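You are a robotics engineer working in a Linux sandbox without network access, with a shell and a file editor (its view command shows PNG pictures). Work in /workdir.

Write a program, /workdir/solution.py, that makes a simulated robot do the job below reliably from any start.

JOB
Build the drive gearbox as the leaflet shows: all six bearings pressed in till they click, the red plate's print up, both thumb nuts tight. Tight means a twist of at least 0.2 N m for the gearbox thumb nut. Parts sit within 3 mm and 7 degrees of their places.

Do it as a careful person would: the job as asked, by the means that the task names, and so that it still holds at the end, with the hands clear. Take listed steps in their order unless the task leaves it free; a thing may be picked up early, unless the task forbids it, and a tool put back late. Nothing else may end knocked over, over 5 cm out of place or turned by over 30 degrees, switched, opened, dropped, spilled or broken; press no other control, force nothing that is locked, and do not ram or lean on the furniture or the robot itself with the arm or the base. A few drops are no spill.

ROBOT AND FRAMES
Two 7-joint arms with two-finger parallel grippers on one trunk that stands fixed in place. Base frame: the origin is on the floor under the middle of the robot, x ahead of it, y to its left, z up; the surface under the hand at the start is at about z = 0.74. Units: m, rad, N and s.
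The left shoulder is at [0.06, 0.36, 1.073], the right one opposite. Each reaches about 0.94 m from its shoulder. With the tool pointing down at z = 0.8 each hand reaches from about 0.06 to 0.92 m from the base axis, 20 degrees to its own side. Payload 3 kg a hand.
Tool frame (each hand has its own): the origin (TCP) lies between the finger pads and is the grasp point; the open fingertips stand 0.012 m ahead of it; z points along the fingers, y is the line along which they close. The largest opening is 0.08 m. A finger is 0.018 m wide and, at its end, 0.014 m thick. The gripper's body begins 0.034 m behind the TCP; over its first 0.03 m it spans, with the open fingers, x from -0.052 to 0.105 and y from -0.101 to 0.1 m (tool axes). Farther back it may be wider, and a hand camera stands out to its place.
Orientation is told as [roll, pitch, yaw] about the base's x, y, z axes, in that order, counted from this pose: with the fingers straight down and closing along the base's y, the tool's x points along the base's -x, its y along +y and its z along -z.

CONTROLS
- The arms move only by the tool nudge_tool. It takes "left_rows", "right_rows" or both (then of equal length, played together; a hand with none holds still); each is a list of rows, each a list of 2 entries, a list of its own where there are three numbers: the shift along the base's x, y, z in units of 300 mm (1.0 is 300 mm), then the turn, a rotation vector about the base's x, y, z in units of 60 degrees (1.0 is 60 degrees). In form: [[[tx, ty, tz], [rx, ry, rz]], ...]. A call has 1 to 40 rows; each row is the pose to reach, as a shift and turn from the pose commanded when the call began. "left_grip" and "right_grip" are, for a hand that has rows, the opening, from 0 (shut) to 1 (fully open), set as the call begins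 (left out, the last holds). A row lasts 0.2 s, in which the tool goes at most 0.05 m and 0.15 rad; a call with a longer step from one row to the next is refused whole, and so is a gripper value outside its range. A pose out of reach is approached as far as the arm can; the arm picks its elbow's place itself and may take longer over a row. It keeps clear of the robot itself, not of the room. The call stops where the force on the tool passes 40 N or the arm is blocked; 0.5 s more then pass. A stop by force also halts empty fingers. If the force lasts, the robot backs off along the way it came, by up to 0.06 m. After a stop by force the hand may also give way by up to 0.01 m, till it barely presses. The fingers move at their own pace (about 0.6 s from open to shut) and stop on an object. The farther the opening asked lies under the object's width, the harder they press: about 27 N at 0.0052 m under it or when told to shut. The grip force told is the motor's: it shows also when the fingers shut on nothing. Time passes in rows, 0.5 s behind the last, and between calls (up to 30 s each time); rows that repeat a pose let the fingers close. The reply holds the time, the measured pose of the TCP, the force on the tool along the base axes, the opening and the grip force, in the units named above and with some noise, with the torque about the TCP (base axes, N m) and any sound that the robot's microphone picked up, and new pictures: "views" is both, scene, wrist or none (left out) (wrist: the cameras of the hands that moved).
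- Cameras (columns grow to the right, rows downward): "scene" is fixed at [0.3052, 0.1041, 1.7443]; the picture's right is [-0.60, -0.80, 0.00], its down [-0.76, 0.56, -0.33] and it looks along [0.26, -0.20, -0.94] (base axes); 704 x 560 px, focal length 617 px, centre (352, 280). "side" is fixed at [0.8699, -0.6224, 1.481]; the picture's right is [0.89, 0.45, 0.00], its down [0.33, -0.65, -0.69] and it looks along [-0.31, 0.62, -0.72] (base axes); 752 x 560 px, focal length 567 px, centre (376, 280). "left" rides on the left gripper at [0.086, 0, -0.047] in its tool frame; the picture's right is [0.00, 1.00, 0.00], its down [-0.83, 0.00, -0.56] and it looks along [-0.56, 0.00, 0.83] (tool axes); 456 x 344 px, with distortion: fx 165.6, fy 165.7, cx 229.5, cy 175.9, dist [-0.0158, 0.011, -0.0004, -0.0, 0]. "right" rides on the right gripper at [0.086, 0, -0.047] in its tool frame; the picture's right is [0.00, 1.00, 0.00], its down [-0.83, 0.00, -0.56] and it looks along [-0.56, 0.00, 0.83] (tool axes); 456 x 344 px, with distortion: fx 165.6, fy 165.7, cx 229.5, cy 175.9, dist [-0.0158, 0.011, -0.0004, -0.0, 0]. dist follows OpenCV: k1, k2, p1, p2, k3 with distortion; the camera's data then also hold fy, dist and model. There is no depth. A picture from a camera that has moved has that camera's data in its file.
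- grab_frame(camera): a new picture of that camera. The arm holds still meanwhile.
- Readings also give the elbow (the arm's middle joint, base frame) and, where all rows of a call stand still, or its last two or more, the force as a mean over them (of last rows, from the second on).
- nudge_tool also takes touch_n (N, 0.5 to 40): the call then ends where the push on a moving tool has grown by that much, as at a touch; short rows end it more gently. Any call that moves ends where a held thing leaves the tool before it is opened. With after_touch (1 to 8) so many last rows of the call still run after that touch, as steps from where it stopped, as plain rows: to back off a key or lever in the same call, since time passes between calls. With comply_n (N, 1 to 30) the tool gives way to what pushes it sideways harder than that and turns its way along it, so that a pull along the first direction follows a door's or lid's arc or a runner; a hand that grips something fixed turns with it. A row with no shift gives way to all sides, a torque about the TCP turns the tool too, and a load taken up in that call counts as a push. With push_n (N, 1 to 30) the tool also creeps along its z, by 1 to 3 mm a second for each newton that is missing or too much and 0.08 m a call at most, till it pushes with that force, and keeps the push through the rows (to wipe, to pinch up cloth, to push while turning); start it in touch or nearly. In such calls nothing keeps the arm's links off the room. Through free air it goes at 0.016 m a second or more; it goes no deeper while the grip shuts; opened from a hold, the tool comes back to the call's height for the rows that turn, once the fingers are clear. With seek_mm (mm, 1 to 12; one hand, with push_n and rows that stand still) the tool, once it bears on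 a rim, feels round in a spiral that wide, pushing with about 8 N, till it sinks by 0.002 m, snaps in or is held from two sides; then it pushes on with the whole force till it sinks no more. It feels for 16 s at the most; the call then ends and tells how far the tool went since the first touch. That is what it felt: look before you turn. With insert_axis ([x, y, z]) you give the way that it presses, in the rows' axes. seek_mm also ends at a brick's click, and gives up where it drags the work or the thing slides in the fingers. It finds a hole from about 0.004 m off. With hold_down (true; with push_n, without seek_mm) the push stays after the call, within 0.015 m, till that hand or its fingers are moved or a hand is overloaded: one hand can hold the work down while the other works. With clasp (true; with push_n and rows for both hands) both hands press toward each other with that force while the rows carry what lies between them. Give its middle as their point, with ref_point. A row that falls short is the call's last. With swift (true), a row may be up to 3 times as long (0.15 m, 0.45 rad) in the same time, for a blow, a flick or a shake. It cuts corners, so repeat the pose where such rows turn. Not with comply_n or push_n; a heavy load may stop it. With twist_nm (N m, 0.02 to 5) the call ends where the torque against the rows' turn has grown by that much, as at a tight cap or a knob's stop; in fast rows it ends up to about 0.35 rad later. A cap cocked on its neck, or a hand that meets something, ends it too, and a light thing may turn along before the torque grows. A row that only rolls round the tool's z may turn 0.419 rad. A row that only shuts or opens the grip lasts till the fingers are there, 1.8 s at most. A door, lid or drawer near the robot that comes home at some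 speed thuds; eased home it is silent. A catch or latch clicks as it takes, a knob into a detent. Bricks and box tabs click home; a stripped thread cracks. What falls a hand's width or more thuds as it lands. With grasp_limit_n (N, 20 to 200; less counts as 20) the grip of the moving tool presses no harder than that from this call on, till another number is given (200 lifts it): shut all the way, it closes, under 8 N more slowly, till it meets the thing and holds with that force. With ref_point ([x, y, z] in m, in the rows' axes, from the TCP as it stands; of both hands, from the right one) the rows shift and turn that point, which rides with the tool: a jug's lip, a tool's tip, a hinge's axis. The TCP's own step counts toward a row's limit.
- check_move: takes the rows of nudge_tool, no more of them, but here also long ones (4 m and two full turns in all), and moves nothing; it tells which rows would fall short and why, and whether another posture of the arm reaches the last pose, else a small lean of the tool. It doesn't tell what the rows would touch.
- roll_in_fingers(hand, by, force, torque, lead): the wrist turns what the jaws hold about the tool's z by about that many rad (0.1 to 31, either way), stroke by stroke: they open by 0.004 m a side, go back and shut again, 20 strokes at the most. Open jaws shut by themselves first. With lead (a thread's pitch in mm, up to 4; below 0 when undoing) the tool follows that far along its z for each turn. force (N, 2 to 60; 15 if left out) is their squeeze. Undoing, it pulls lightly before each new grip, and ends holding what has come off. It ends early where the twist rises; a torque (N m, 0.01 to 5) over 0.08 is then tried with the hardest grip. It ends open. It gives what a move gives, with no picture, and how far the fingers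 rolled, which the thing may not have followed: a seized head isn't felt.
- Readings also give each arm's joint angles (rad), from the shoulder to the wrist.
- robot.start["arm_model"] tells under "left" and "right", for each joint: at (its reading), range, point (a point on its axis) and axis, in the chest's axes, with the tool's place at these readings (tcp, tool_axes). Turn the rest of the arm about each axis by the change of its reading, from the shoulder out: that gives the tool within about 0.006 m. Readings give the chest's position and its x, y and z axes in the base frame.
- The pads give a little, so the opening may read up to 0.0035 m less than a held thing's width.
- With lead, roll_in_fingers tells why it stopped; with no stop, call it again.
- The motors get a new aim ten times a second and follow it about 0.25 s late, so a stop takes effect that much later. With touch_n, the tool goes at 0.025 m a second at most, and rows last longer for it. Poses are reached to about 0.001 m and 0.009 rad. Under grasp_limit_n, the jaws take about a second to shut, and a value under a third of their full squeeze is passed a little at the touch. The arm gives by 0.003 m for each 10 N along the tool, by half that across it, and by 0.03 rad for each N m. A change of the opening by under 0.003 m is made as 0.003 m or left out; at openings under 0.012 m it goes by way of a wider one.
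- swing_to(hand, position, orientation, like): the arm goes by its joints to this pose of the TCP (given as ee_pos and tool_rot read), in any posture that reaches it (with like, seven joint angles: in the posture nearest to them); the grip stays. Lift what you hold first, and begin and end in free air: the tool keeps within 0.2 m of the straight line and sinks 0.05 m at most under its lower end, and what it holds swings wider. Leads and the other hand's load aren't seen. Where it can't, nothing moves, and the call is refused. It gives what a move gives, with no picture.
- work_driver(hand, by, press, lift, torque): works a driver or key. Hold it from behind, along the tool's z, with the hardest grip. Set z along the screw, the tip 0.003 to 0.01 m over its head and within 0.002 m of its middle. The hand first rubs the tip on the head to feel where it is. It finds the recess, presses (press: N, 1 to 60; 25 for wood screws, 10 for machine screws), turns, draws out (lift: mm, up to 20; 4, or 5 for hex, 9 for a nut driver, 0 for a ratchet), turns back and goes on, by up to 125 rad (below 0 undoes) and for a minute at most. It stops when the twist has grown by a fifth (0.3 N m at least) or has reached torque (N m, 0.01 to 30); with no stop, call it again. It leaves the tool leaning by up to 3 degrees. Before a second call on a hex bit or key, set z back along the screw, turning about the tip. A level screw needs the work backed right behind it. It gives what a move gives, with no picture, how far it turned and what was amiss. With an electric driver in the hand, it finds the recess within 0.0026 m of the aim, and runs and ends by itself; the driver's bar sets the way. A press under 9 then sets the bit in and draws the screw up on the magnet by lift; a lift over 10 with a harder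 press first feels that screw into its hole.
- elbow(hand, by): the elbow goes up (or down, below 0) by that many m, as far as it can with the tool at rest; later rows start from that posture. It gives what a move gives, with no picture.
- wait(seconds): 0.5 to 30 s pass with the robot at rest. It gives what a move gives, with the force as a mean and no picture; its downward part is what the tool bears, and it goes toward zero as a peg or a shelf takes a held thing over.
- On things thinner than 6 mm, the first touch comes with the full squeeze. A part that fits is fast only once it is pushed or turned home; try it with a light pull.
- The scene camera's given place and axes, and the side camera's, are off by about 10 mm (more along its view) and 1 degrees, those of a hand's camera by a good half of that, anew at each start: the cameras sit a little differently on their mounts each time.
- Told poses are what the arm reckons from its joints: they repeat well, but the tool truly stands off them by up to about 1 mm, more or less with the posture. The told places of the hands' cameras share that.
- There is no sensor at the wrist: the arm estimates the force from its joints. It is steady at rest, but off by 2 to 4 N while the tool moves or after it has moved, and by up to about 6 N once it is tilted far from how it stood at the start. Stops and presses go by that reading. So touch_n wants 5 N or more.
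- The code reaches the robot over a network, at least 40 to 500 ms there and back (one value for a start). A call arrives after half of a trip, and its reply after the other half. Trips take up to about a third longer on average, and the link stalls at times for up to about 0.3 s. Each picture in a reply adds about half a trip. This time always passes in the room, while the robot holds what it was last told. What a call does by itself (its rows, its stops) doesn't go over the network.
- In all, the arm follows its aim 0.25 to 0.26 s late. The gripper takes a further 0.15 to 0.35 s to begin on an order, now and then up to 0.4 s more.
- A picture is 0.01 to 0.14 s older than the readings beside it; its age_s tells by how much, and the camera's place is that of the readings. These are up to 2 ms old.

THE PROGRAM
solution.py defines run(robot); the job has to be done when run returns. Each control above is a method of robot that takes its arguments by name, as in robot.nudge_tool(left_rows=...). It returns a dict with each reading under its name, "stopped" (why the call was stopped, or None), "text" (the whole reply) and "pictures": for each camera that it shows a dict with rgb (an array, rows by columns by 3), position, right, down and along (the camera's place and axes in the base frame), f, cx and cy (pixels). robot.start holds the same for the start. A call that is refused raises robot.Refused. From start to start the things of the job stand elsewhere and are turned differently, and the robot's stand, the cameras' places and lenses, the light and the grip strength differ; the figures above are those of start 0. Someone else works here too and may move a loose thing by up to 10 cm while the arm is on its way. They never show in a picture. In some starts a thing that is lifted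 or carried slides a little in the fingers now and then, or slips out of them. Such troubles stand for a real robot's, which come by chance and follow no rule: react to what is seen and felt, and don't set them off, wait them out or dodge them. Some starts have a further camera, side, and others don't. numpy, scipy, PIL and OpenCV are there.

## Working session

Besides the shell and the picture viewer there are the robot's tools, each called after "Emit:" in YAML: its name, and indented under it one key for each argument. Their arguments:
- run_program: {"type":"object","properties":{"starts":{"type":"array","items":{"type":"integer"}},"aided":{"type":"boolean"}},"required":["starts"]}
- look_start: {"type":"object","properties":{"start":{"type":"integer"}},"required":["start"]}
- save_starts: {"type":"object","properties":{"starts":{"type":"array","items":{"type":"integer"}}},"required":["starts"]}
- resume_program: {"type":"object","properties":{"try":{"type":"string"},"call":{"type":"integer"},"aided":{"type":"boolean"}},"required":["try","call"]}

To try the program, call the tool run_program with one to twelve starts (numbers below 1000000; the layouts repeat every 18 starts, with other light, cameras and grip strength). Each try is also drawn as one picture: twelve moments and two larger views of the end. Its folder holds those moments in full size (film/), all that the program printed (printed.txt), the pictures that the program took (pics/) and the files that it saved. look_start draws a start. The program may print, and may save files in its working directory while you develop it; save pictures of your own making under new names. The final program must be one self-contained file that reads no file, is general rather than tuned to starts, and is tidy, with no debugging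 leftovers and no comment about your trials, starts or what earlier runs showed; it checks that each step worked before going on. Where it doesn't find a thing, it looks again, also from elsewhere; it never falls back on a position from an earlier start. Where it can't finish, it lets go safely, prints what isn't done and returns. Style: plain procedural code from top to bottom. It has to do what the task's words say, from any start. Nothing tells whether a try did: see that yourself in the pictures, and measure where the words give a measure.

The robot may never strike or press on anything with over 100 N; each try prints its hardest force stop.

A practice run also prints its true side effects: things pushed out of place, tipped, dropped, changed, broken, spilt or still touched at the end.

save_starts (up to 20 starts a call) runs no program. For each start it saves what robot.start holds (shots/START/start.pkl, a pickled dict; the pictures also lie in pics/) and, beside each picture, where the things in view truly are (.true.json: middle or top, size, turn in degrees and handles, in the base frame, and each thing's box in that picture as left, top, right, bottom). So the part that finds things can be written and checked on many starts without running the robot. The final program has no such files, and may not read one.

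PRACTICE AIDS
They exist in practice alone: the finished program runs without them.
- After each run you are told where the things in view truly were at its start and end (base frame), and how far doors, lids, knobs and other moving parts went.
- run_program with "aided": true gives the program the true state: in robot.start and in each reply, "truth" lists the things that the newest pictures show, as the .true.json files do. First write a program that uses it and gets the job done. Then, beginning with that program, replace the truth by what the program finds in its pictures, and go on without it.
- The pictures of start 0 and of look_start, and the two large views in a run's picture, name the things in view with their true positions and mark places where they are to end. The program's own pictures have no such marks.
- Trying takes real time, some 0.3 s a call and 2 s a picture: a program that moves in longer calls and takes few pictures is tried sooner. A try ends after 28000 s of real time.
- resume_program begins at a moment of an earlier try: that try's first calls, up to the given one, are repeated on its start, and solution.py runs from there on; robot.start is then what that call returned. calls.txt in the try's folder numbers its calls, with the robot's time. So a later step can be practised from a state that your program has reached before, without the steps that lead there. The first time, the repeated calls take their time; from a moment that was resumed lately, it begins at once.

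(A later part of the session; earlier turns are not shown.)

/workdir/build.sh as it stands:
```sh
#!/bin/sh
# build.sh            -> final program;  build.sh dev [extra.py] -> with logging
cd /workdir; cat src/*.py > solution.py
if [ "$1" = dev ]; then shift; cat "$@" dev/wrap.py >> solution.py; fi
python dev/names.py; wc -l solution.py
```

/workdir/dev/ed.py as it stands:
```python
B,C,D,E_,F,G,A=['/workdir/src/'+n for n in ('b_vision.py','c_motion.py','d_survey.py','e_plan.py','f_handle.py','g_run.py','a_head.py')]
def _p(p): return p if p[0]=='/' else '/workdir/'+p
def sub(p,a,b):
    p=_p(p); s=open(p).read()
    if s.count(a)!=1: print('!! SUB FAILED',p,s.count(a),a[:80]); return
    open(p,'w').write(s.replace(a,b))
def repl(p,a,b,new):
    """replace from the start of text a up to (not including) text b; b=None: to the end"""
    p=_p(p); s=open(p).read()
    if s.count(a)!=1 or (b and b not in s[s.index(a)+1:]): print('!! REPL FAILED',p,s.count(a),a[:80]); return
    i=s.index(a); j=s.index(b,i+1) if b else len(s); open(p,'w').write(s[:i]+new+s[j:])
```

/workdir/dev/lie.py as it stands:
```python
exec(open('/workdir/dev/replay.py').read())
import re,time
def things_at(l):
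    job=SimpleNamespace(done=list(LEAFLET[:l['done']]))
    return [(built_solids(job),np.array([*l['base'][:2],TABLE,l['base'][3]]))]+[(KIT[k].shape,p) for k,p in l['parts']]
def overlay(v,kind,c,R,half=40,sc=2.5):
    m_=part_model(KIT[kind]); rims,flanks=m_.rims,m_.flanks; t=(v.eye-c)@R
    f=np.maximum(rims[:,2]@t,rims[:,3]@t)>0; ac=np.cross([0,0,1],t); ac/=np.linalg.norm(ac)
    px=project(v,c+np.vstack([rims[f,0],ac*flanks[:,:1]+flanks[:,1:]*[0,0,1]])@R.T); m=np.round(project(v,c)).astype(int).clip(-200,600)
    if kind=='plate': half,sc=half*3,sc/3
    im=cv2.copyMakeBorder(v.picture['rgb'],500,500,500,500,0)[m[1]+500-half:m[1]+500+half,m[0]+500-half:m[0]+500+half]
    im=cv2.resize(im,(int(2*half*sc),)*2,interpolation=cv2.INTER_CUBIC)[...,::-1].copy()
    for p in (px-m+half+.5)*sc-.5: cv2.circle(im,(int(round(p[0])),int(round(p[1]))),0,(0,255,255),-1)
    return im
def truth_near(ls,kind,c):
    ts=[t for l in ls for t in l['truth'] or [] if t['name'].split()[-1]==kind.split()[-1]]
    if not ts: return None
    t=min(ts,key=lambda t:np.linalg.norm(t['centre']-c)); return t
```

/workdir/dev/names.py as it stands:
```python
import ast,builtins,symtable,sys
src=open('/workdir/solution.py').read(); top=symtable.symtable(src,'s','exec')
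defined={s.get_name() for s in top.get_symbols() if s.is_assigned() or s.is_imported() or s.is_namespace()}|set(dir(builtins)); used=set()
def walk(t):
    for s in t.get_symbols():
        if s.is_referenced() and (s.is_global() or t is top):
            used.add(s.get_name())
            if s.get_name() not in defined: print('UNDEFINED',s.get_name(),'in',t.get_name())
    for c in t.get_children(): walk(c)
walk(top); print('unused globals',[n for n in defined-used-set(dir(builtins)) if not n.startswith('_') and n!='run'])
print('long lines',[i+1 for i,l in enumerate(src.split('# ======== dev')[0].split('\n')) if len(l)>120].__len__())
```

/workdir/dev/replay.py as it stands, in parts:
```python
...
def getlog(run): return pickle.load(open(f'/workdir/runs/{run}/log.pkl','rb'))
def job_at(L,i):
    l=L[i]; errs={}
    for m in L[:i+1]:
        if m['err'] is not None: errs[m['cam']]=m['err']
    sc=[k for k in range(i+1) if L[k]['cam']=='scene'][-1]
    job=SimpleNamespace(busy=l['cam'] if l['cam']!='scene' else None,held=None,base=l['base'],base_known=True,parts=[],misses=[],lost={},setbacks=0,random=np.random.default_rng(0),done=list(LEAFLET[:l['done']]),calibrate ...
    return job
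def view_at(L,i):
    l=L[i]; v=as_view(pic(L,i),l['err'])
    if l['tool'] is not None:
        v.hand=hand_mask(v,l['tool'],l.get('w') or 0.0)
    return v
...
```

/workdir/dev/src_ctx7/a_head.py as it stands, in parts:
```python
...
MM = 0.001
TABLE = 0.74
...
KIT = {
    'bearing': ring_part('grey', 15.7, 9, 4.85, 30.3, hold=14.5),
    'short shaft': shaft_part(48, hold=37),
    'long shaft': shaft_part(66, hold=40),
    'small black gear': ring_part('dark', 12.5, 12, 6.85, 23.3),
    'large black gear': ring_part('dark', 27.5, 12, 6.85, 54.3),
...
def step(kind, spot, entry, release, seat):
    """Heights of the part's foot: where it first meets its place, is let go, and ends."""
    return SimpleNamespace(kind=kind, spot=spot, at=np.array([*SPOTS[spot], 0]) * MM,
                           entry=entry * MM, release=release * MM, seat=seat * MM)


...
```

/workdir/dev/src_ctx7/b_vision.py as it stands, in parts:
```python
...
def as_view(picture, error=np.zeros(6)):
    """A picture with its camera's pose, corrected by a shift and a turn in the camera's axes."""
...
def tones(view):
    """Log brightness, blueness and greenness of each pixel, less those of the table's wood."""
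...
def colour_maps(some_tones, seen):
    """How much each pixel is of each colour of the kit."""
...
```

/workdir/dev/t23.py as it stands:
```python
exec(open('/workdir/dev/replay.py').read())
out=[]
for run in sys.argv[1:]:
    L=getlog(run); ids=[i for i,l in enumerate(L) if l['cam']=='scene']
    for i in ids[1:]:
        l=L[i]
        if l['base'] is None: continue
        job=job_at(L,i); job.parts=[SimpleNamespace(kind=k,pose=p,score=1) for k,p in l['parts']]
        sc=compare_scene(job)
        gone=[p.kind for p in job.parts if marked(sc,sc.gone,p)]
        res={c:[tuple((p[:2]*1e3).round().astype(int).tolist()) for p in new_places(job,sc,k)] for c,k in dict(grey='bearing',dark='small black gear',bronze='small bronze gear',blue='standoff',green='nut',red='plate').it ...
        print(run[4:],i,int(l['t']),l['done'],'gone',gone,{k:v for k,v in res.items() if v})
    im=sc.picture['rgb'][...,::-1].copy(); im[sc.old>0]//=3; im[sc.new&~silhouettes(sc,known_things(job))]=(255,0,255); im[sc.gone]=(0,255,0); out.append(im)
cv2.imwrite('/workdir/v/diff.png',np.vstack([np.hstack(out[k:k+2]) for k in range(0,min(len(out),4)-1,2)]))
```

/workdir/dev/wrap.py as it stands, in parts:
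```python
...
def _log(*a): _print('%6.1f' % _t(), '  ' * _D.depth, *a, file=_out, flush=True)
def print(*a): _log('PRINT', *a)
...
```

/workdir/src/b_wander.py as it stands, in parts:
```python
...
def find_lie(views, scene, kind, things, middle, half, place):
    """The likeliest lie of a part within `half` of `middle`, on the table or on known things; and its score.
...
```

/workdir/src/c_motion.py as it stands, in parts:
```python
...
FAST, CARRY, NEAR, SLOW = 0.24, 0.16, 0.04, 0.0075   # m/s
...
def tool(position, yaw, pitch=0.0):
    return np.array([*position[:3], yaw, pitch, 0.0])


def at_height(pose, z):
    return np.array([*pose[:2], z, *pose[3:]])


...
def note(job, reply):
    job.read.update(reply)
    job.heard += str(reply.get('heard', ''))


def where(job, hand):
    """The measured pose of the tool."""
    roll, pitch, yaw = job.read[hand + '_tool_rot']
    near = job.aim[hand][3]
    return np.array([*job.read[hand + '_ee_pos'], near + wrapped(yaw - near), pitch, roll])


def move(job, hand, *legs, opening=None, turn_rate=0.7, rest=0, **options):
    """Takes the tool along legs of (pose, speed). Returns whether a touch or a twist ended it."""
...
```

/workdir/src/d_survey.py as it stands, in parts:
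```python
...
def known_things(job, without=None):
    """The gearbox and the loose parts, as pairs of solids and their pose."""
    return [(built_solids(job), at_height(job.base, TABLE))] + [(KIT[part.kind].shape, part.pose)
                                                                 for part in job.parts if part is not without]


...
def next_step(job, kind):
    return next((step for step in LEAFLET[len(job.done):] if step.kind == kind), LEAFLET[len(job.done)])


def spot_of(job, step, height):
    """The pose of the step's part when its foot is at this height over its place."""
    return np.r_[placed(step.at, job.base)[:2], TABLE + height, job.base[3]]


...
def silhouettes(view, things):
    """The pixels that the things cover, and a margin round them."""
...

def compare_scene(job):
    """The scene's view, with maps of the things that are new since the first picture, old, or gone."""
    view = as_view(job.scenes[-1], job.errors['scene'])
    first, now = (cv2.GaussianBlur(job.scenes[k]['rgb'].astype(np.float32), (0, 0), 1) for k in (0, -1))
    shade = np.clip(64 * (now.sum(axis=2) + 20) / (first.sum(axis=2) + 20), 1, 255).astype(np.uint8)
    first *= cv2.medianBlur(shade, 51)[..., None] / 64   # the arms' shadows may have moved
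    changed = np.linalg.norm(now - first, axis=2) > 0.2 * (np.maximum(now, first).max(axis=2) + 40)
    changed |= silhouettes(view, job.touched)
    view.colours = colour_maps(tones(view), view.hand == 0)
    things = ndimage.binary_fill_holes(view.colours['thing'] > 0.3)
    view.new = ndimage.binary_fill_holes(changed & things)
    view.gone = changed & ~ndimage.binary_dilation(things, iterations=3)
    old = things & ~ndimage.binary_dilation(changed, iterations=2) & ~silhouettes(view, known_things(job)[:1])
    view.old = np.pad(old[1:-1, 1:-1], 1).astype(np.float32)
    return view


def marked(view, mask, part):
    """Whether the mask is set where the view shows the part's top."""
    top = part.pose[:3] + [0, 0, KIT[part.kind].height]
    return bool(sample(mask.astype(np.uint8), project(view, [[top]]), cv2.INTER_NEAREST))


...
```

View /workdir/v/diff.png

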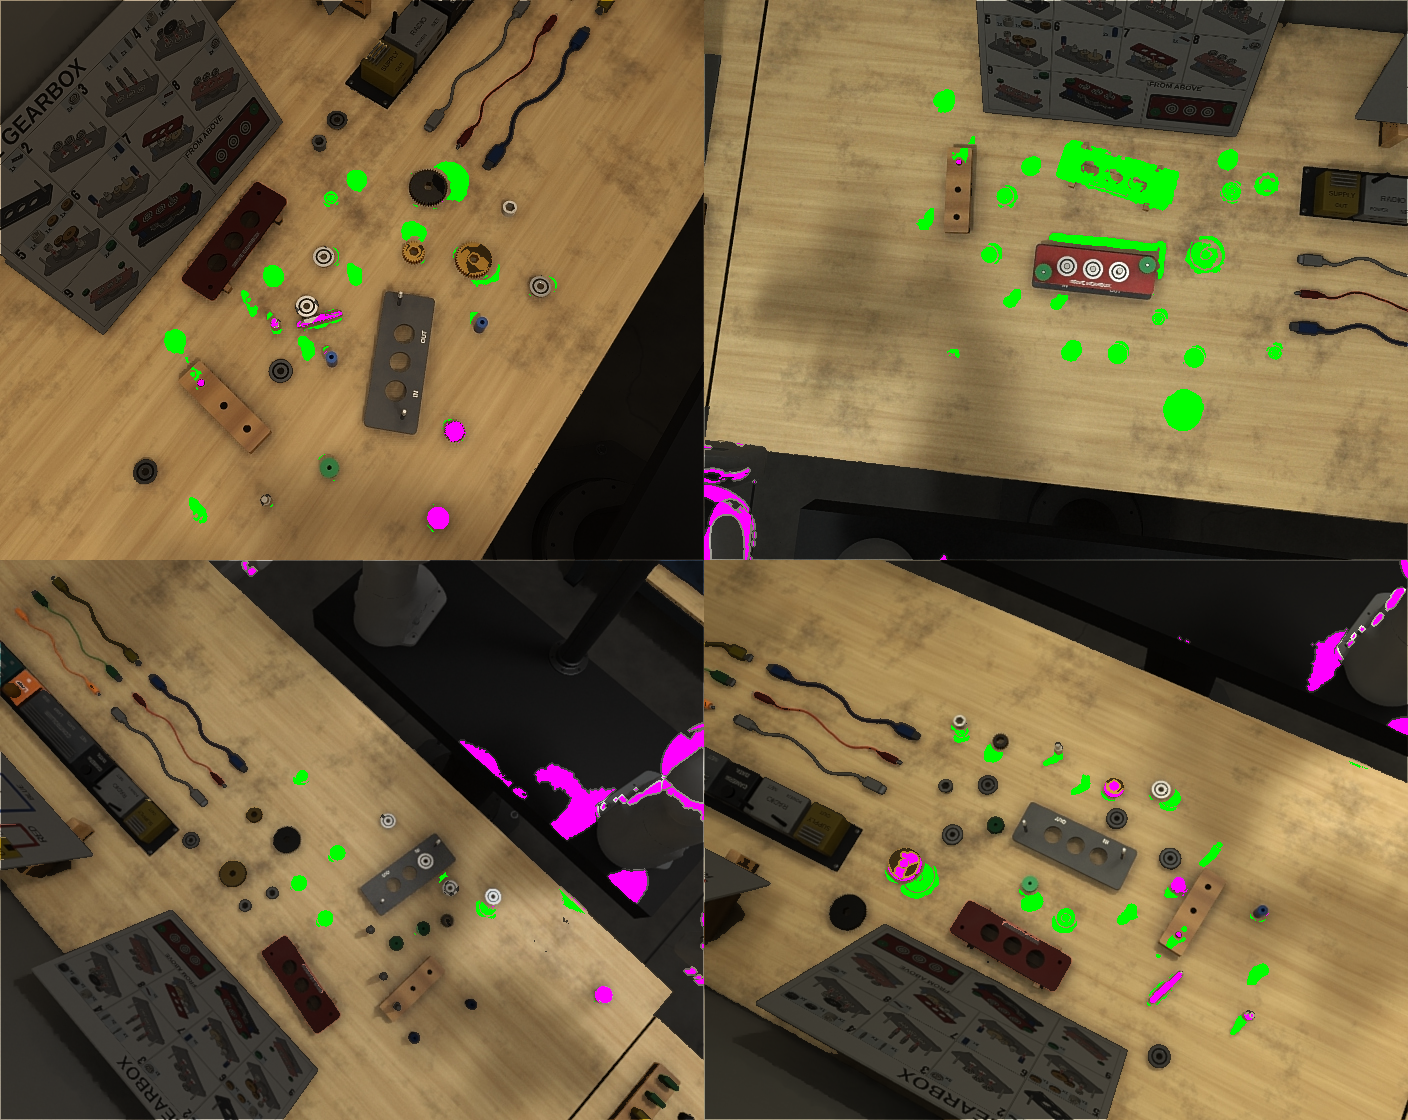

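```bash
cd /workdir; cat > /tmp/e4.py <<'E'
exec(open('/workdir/dev/ed.py').read())
repl(D,"def compare_scene(job):","def marked(",'''def compare_scene(job):
    """The scene's view, with maps of the things that are new since the first picture, old, or gone."""
    first, view = (as_view(job.scenes[k], job.errors['scene']) for k in (0, -1))
    before, view.colours = (colour_maps(tones(each), each.hand == 0) for each in (first, view))
    then, now = (cv2.GaussianBlur(each.picture['rgb'].astype(np.float32), (0, 0), 1) for each in (first, view))
    shade = np.clip(64 * (now.sum(axis=2) + 20) / (then.sum(axis=2) + 20), 1, 255).astype(np.uint8)
    then *= cv2.medianBlur(shade, 51)[..., None] / 64   # the arms' shadows may have moved
    changed = np.linalg.norm(now - then, axis=2) > 0.2 * (np.maximum(now, then).max(axis=2) + 40)
    changed |= silhouettes(view, job.touched) | (view.colours['thing'] > ndimage.maximum_filter(before['thing'], 3) + 0.3)
    things = ndimage.binary_fill_holes(view.colours['thing'] > 0.3)
    view.new = ndimage.binary_fill_holes(changed & things)
    view.gone = changed & ~ndimage.binary_dilation(things, iterations=3)
    old = things & ~ndimage.binary_dilation(changed, iterations=2) & ~silhouettes(view, known_things(job)[:1])
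    view.old = np.pad(old[1:-1, 1:-1], 1).astype(np.float32)
    return view


''')
E
python /tmp/e4.py; python dev/t23.py 022_start206 022_start203 022_start205 022_start208 022_start211 022_start209| awk 'NR%4==0' | cut -c1-170
cat > /tmp/cfg.py <<'E'
_CAP = 2600; _XGLIDE = 0.5
def _XP(n): return [0.15, 0.15, 0.15, 0.4, 0.4, 0.4][n] if n < 6 else 0.55
E
./build.sh dev /tmp/cfg.py dev/x4.py
```

```text
start206 148 999 0 gone [] {'grey': [(411, 104), (649, 80), (697, 121)], 'dark': [(411, 104), (728, 247), (370, 211)], 'green': [(369, 209)]}
start203 108 1179 19 gone [] {'dark': [(745, 304)]}
start203 128 1293 19 gone [] {'dark': [(745, 304)]}
start203 148 1413 19 gone [] {'dark': [(745, 304)]}
start205 73 538 0 gone [] {'grey': [(753, 131)], 'dark': [(753, 129), (666, 238)], 'bronze': [(500, 185)], 'blue': [(753, 131)]}
start205 144 990 0 gone [] {'grey': [(602, 149), (753, 131), (414, 113)], 'dark': [(753, 128), (608, 145), (532, 183)], 'bronze': [(436, -171), (500, 185)], 'blue': [(753
start208 127 876 0 gone [] {'grey': [(730, 241), (574, 193)], 'dark': [(582, 193), (648, 226), (728, 242)], 'bronze': [(473, 31)], 'blue': [(573, 193)]}
start211 36 241 4 gone [] {}
start211 47 358 4 gone [] {}
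start209 104 1257 19 gone [] {'dark': [(665, 251)]}
start209 128 1414 19 gone [] {'dark': [(666, 250)]}
start209 152 1564 19 gone [] {'dark': [(665, 251)]}
unused globals []
long lines 13
1912 solution.py
```

View /workdir/v/diff.png

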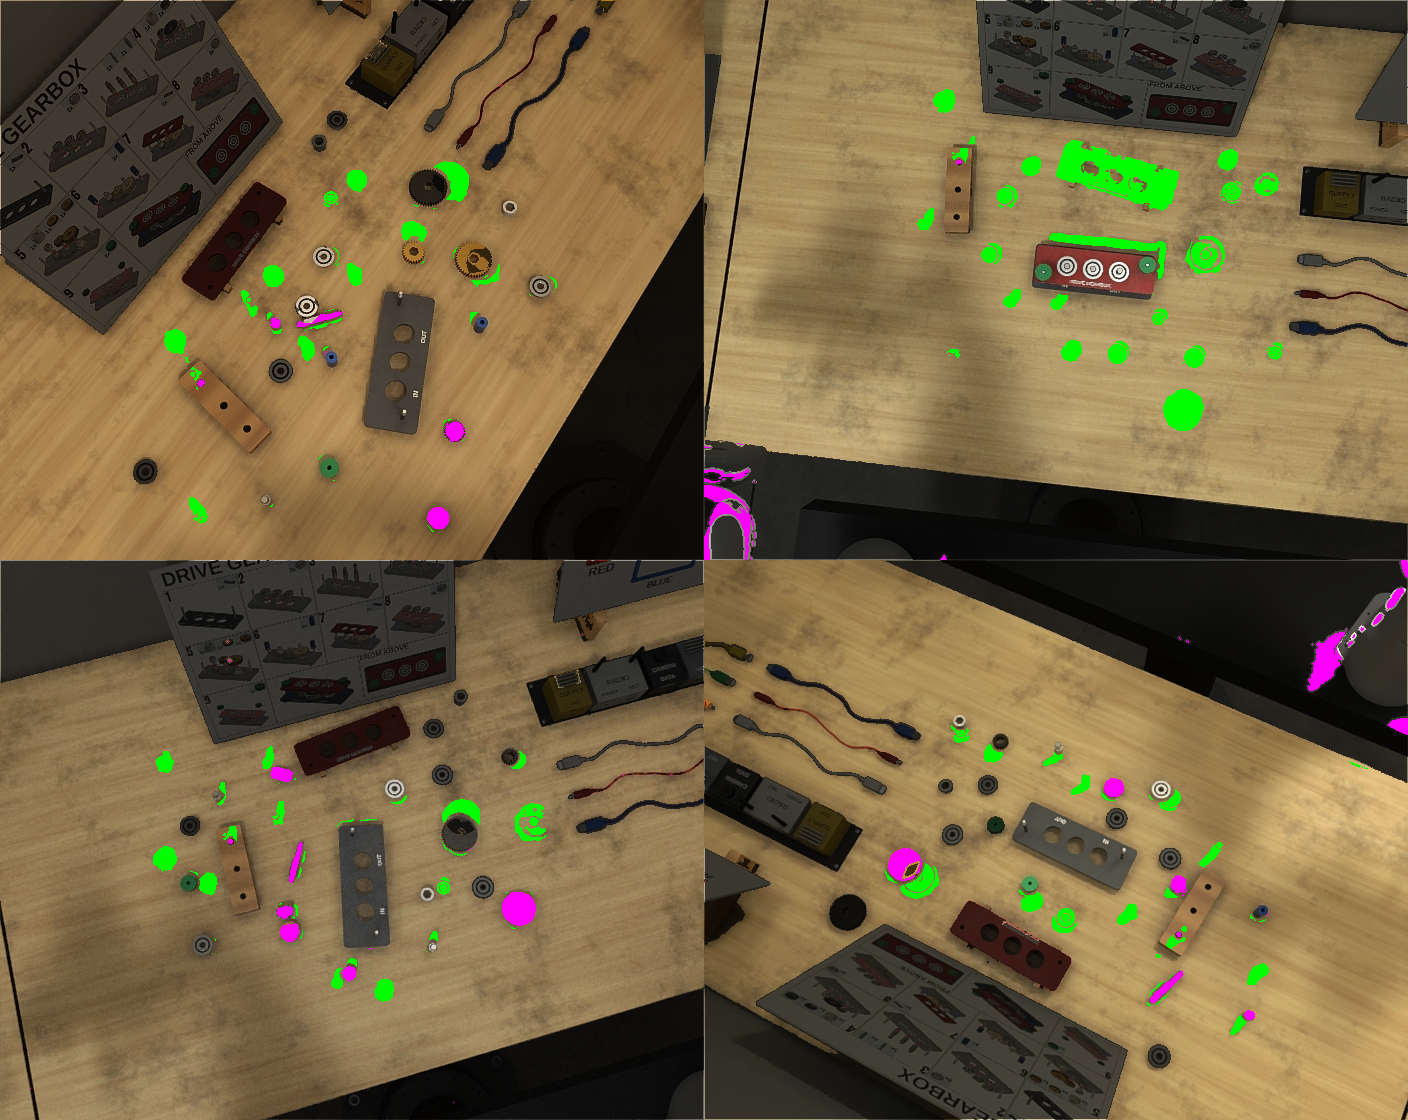

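```bash
cd /workdir; cat > dev/t24.py <<'E'
exec(open('/workdir/dev/lie.py').read())
def test(run,t,kind,at,half=0.12):
    L=getlog(run); i=min((k for k,l in enumerate(L) if 'lie' in l),key=lambda k:abs(L[k]['t']-t)); l=L[i]
    job=job_at(L,i); job.parts=[SimpleNamespace(kind=k,pose=p,score=1) for k,p in l['parts']]; job.errors['scene']=[m['err'] for m in L if m['cam']=='scene'][-1]
    sc=compare_scene(job); step=next_step(job,kind); t0=time.time()
    c,R,s=find_lie([view_at(L,k) for k in range(i-3,i+1)],sc,kind,known_things(job),l['tool'][:3],half,spot_of(job,step,step.seat))
    print(run,t,'was',l['lie'][1][0]*1e3,'%.2f'%l['lie'][1][2],'now',c*1e3,'tilt %.0f score %.2f'%(np.degrees(np.arccos(R[2,2])),s),'true',at,'%.1fs'%(time.time()-t0))
test('024_start207',393,'short shaft',(445,-186)); test('024_start207',322,'bearing',(522,-244)); test('024_start210',409,'long shaft','?'); test('024_start200',545,'short shaft',(385,63))
print([(t['name'],t['centre']) for l in getlog('024_start210')[-30:] for t in l['truth'] or [] if 'long' in t['name']][-1:])
E
python dev/t24.py
```

```text
024_start207 393 was [ 535.3 -334.   750.1] 0.68 now [ 445.2 -188.3  752.8] tilt 73 score 0.59 true (445, -186) 4.1s
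024_start207 322 was [ 644.4 -335.7  751.3] 0.89 now [ 522.  -245.7  752.7] tilt 4 score 0.70 true (522, -244) 3.5s
024_start210 409 was [883.7 106.6 747.8] 0.84 now [712.2 137.5 746.2] tilt 90 score 0.77 true ? 4.4s
024_start200 545 was [263.5 115.9 761.7] 0.90 now [384.1  61.4 745.6] tilt 88 score 0.72 true (385, 63) 4.3s
[('long gear shaft', [0.712, 0.137, 0.746])]
```

```bash
cd /workdir; cat dev/x2.py; grep -n -A60 "> tighten" runs/022_start203/out.txt | head -5 >/dev/null; awk '/> tighten/{c++} c==1' runs/022_start203/out.txt | sed 's/  */ /g; s/ q \[[^]]*\]//' | cut -c1-140 | awk 'NR>22 && NR<75' | awk 'NR%2==0'
```

```text
_CAP = 2100
_tighten = tighten
def tighten(job, step):
    _tighten(job, step)
    if step.spot != 'OUT stud' or _t() > 1500: return
    hand = job.busy; xy = job.aim[hand][:2].copy(); width = KIT['nut'].width
    greatest = job.aim[hand][3] + 0.9; least = yaws_at(hand, job.aim[hand], 2)[0]
    def at(z, yaw): return tool([*xy, z], yaw)
    def regrip(z, yaw, opening=width + 8 * MM):
        move(job, hand, (where(job, hand), NEAR), opening=width + 8 * MM, rest=2)
        move(job, hand, (at(max(z, job.aim[hand][2]), job.aim[hand][3]), NEAR), (at(z, yaw), NEAR), turn_rate=2.0)
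    def steps(tag, n, by, rate=0.5):
        T, W = [], []
        for k in range(n):
            move(job, hand, (job.aim[hand] - [0, 0, 0, by, 0, 0], NEAR), turn_rate=rate); T.append(job.read[hand + '_wrist_torque'][2]); W.append(job.read[hand + '_grip_width'])
        _log('STEPS', tag, 'mean %.2f' % np.mean(T), [int(round(t * 100)) for t in T], [int(round(w * 1e4)) % 100 for w in W], 'z %.1f' % (where(job, hand)[2] * 1e3), 'Fz %.1f' % job.read[hand + '_contact_force'][2], 'g', job.read[hand + '_gripper_force'])
    Z = 0.8085
    regrip(Z, greatest); steps('open', 8, 0.2)
    regrip(Z, greatest); move(job, hand, opening=0); steps('fine', 36, 0.04)
    regrip(Z, greatest); move(job, hand, opening=0); steps('normal', 8, 0.2)
    regrip(0.806, greatest); move(job, hand, opening=0); steps('deep', 8, 0.2)
    regrip(0.822, greatest); move(job, hand, opening=0.014, rest=2); z = feel_down(job, hand, 0.81)
    move(job, hand, (at(where(job, hand)[2] - 0.009, greatest), SLOW), rest=2); steps('top', 8, 0.2)
    move(job, hand, (at(0.83, job.aim[hand][3]), NEAR))
 861.1 . l 14 [575.9 144.6 808.6] [ 4. 2. 1211.] F [-0.2 2. -0.8] T0.00 w32.6 g0 
 866.0 . l 14 [574.6 144. 807.7] [ 0. 3. 2677.] F [-2.1 0.2 -0.2] T0.10 w24.7 g36 
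 870.9 . l 14 [576.1 145.1 807.7] [ 2. 3. 1211.] F [-0.1 0.8 -0.4] T0.08 w32.6 g0 
 875.8 . l 6 [576.4 143.5 808. ] [ 3. 4. -539.] F [ 1.4 -2.2 0.2] T0.03 w24.5 g36 
 879.5 . l 6 [575.8 144.4 808.3] [ -2. 3. 1217.] F [ 0.9 1.7 -0.1] T-0.05 w32.6 g0 
 882.7 . l 6 [575.9 144.4 808.2] [ -2. 2. 754.] F [-1. 1.3 -0.8] T0.04 w24.7 g36 
 886.6 . l 3 [576. 144.1 808.1] [ 0. 2. 304.] F [-0.9 0.5 -0.1] T0.01 w32.6 g0 
 889.2 . l 1 [575.5 143.9 808.2] [ 2. 2. -368.] F [-1.2 -0.9 -1.1] T0.01 w24.1 g36 
 892.5 . l 6 [575.4 143.8 807.9] [ 0. 5. -1267.] F [-3.8 -2.3 -0.8] T0.01 w24.1 g36 
 895.7 . l 8 [576.2 144.7 808.6] [ -2. 5. 1210.] F [ 0.1 -0.1 -0.3] T-0.02 w32.2 g0 
 899.3 . l 6 [576.1 144.7 808.1] [ 0. 4. 752.] F [-0.5 0. 0.4] T0.07 w24.5 g36 
 903.2 . l 3 [576.5 144.2 808.2] [ 0. 4. 311.] F [-2.6 -0.5 -0.4] T-0.08 w32.6 g0 
 905.8 . l 1 [576.3 144.2 808.2] [ -2. 2. -365.] F [ 1.2 -2.1 0.7] T0.12 w24.1 g36 
 909.0 . l 6 [576. 143.9 808.2] [ 0. 3. -1258.] F [ 0.5 1.5 -1.1] T0.22 w24.7 g36 
 912.3 . l 8 [575.8 144.8 808.3] [ 0. 5. 1213.] F [-1.2 0.5 0. ] T0.00 w32.6 g0 
 916.1 . l 6 [575.7 144.4 808.6] [ 0. 4. 763.] F [-1.4 0.8 0.5] T0.25 w24.1 g36 
 919.9 . l 3 [575.8 144.4 808.5] [ 0. 0. 309.] F [-1.2 0.1 -0.3] T-0.04 w32.6 g0 
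 922.6 . l 1 [575.9 144.4 808.6] [ 4. 0. -365.] F [-1.6 -0.2 -1.3] T-0.15 w24.7 g37 
 925.8 . l 6 [575.9 144.4 808.8] [ 0. 0. -1260.] F [-1.6 -0.9 -1.6] T0.24 w24.7 g36 
 929.1 . l 8 [576.7 144.9 808.6] [ 2. -2. 1216.] F [-0.1 0.7 -1.1] T0.00 w32.6 g0 
 932.7 . l 6 [575.8 145. 808.2] [ 0. 4. 765.] F [ 2.6 -0.2 -1. ] T0.29 w24.3 g36 
 936.5 . l 3 [575.9 144.8 808.1] [ 0. 2. 307.] F [-0.9 1. 0.1] T-0.02 w32.6 g0 
 939.2 . l 1 [575.9 144.5 808.3] [ 3. 2. -364.] F [-0.3 -0.2 1.1] T-0.10 w24.5 g36 
 942.4 . l 6 [575.9 144. 808.5] [ 0. 0. -1258.] F [ 1. 0. -0.1] T0.19 w24.7 g36 
 946.2 . l 2 [576.8 143.9 820.1] [ 0. 0. -1258.] F [-0.2 0.2 -1. ] T0.09 w32.6 g0 
 952.0 # picture 94 left call 559
```

```bash
cd /workdir; for d in runs/022_* runs/013_*; do echo -n "$(basename $d) "; grep -oE "w(29|30)\.[0-9] g[0-9]+" $d/out.txt 2>/dev/null | awk '{print $2}' | sort | uniq -c | sort -rn | awk '$2!="g0"' | head -1 | tr '\n' ' '; grep -oE "w0.0 g[0-9]+" $d/out.txt 2>/dev/null| awk '{print $2}' | sort | uniq -c | sort -rn | head -1; echo; done | grep g | tr -s ' '; grep -h -i -E "twist" runs/01[4-8]*/out.txt | sed 's/  */ /g; s/ q \[[^]]*\]//' | cut -c1-220 | head -12
```

```text
022_start200 47 g34 12 g23
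022_start201 16 g40 2 g31
022_start202 508 g32 5 g23
022_start203 41 g36 16 g28
022_start204 9 g36 2 g26
022_start205 17 g36 2 g28
022_start206 14 g35 3 g25
022_start207 13 g34 4 g25
022_start208 11 g40 2 g29
022_start209 40 g36 15 g27
022_start210 18 g39 20 g30
022_start211 20 g36 28 g28
 429.8 . l 4 {'twist_nm': 0.25} [ 404.4 -250.6 813. ] [ -2. 2. 2028.] F [-2.7 8.4 10.9] T-0.19 w24.6 
 440.1 . l 13 {'twist_nm': 0.25} [ 404.6 -251. 806.6] [ -2. 3. 2026.] F [0.7 4.4 9.5] T-0.04 w24.9 
 453.4 . l 13 {'twist_nm': 0.25} [ 404.9 -251.2 806.3] [ 0. 1. 2021.] F [-1.7 4.3 7.8] T-0.04 w24.4 
 465.1 . l 13 {'twist_nm': 0.25} [ 404.9 -251.8 806.8] [ -3. 7. 2024.] F [1. 1.4 7.5] T-0.06 w24.4 
 477.0 . l 13 {'twist_nm': 0.25} [ 404.7 -250.8 806.6] [ -2. 4. 2023.] F [-0.3 3.7 8.2] T-0.04 w24.4 
 487.9 . l 13 {'twist_nm': 0.25} [ 404.6 -251. 806.8] [ 0. 2. 2026.] F [-2.2 4.4 8.5] T0.03 w24.2 
 499.7 . l 13 {'twist_nm': 0.25} [ 404.8 -251.6 807.2] [ -2. 7. 2023.] F [ 0.8 1.1 10.7] T-0.01 w24.6 
 511.1 . l 13 {'twist_nm': 0.25} [ 404.5 -251.1 806.8] [ -2. 4. 2023.] F [-0.7 2.9 7.1] T-0.07 w24.6 
 522.5 . l 13 {'twist_nm': 0.25} [ 404.3 -251.2 806.3] [ 0. -2. -2208.] F [-1.8 -1.2 0.2] T-0.04 w24.6 ['stopped in row 9 (left hand): the torque grew by the amount asked; the commanded pose is now the measured one']
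 245.1 . l 4 {'twist_nm': 0.3} [ 404.4 -252.2 812.6] [ -2. 7. 2026.] F [-3.5 4.2 13. ] T0.15 w24.6 
 255.4 . l 13 {'twist_nm': 0.3} [ 404.9 -252.7 806.6] [ 0. 4. 2023.] F [-3. 6.4 15.2] T-0.11 w24.9 
 266.9 . l 13 {'twist_nm': 0.3} [ 404.7 -252.3 808.2] [ 0. -3. -440.] F [0.2 1.3 1.3] T0.07 w24.2 ['stopped in row 4 (left hand): the torque grew by the amount asked; the commanded pose is now the measured one']
```

```bash
cd /workdir; cat > dev/x5.py <<'E'

# nut torque probe
_tighten = tighten
def tighten(job, step):
    global _CAP
    _tighten(job, step)
    if step.spot != 'OUT stud': return
    _CAP += 300
    hand = job.busy; xy = job.aim[hand][:2].copy(); width = KIT['nut'].width; y0 = job.aim[hand][3] + 0.9; Z = TABLE + step.seat + 19 * MM
    def regrip(shut=True):
        move(job, hand, (where(job, hand), NEAR), opening=width + 8 * MM, rest=2)
        move(job, hand, (tool([*xy, Z], job.aim[hand][3]), NEAR)); move(job, hand, (tool([*xy, Z], y0), NEAR))
        if shut: move(job, hand, opening=0)
    res = []
    try:
        for thr, shut in ((0.15, 0), (0.25, 0), (0.25, 1), (0.32, 1), (0.4, 1), (0.5, 1)):
            regrip(shut)
            try: move(job, hand, (job.aim[hand] - [0, 0, 0, 0.8, 0, 0], NEAR), turn_rate=0.2, twist_nm=thr); res.append((thr, shut, 'through'))
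            except Setback: res.append((thr, shut, round(y0 - job.aim[hand][3], 2)))
        _log('PROBE g%.0f' % job.read[hand + '_gripper_force'], res)
        for torque in (0.2, 0.3):
            regrip(False)
            r = job.robot.roll_in_fingers(hand=hand, by=1.0, force=60, torque=torque, lead=1); note(job, r); job.aim[hand] = where(job, hand)
            _log('PROBE roll', torque, [l for l in r['text'].split('\n') if not l.startswith(('left_', 'right_', 'chest', 'time:', 'left joints', 'right joints', 'stops so far'))])
    except Exception as e: _log('PROBE failed', repr(e))
    move(job, hand, (where(job, hand), NEAR), opening=width + 8 * MM, rest=2)
    move(job, hand, (at_height(job.aim[hand], 0.83), NEAR))
E
cat > /tmp/cfg.py <<'E'
_CAP = 2300; _XGLIDE = 0.5
def _XP(n): return [0.1, 0.1, 0.1, 0.3, 0.3, 0.3][n] if n < 6 else 0.5
E
./build.sh dev /tmp/cfg.py dev/x4.py dev/x5.py
```

```text
unused globals []
long lines 17
1939 solution.py
```

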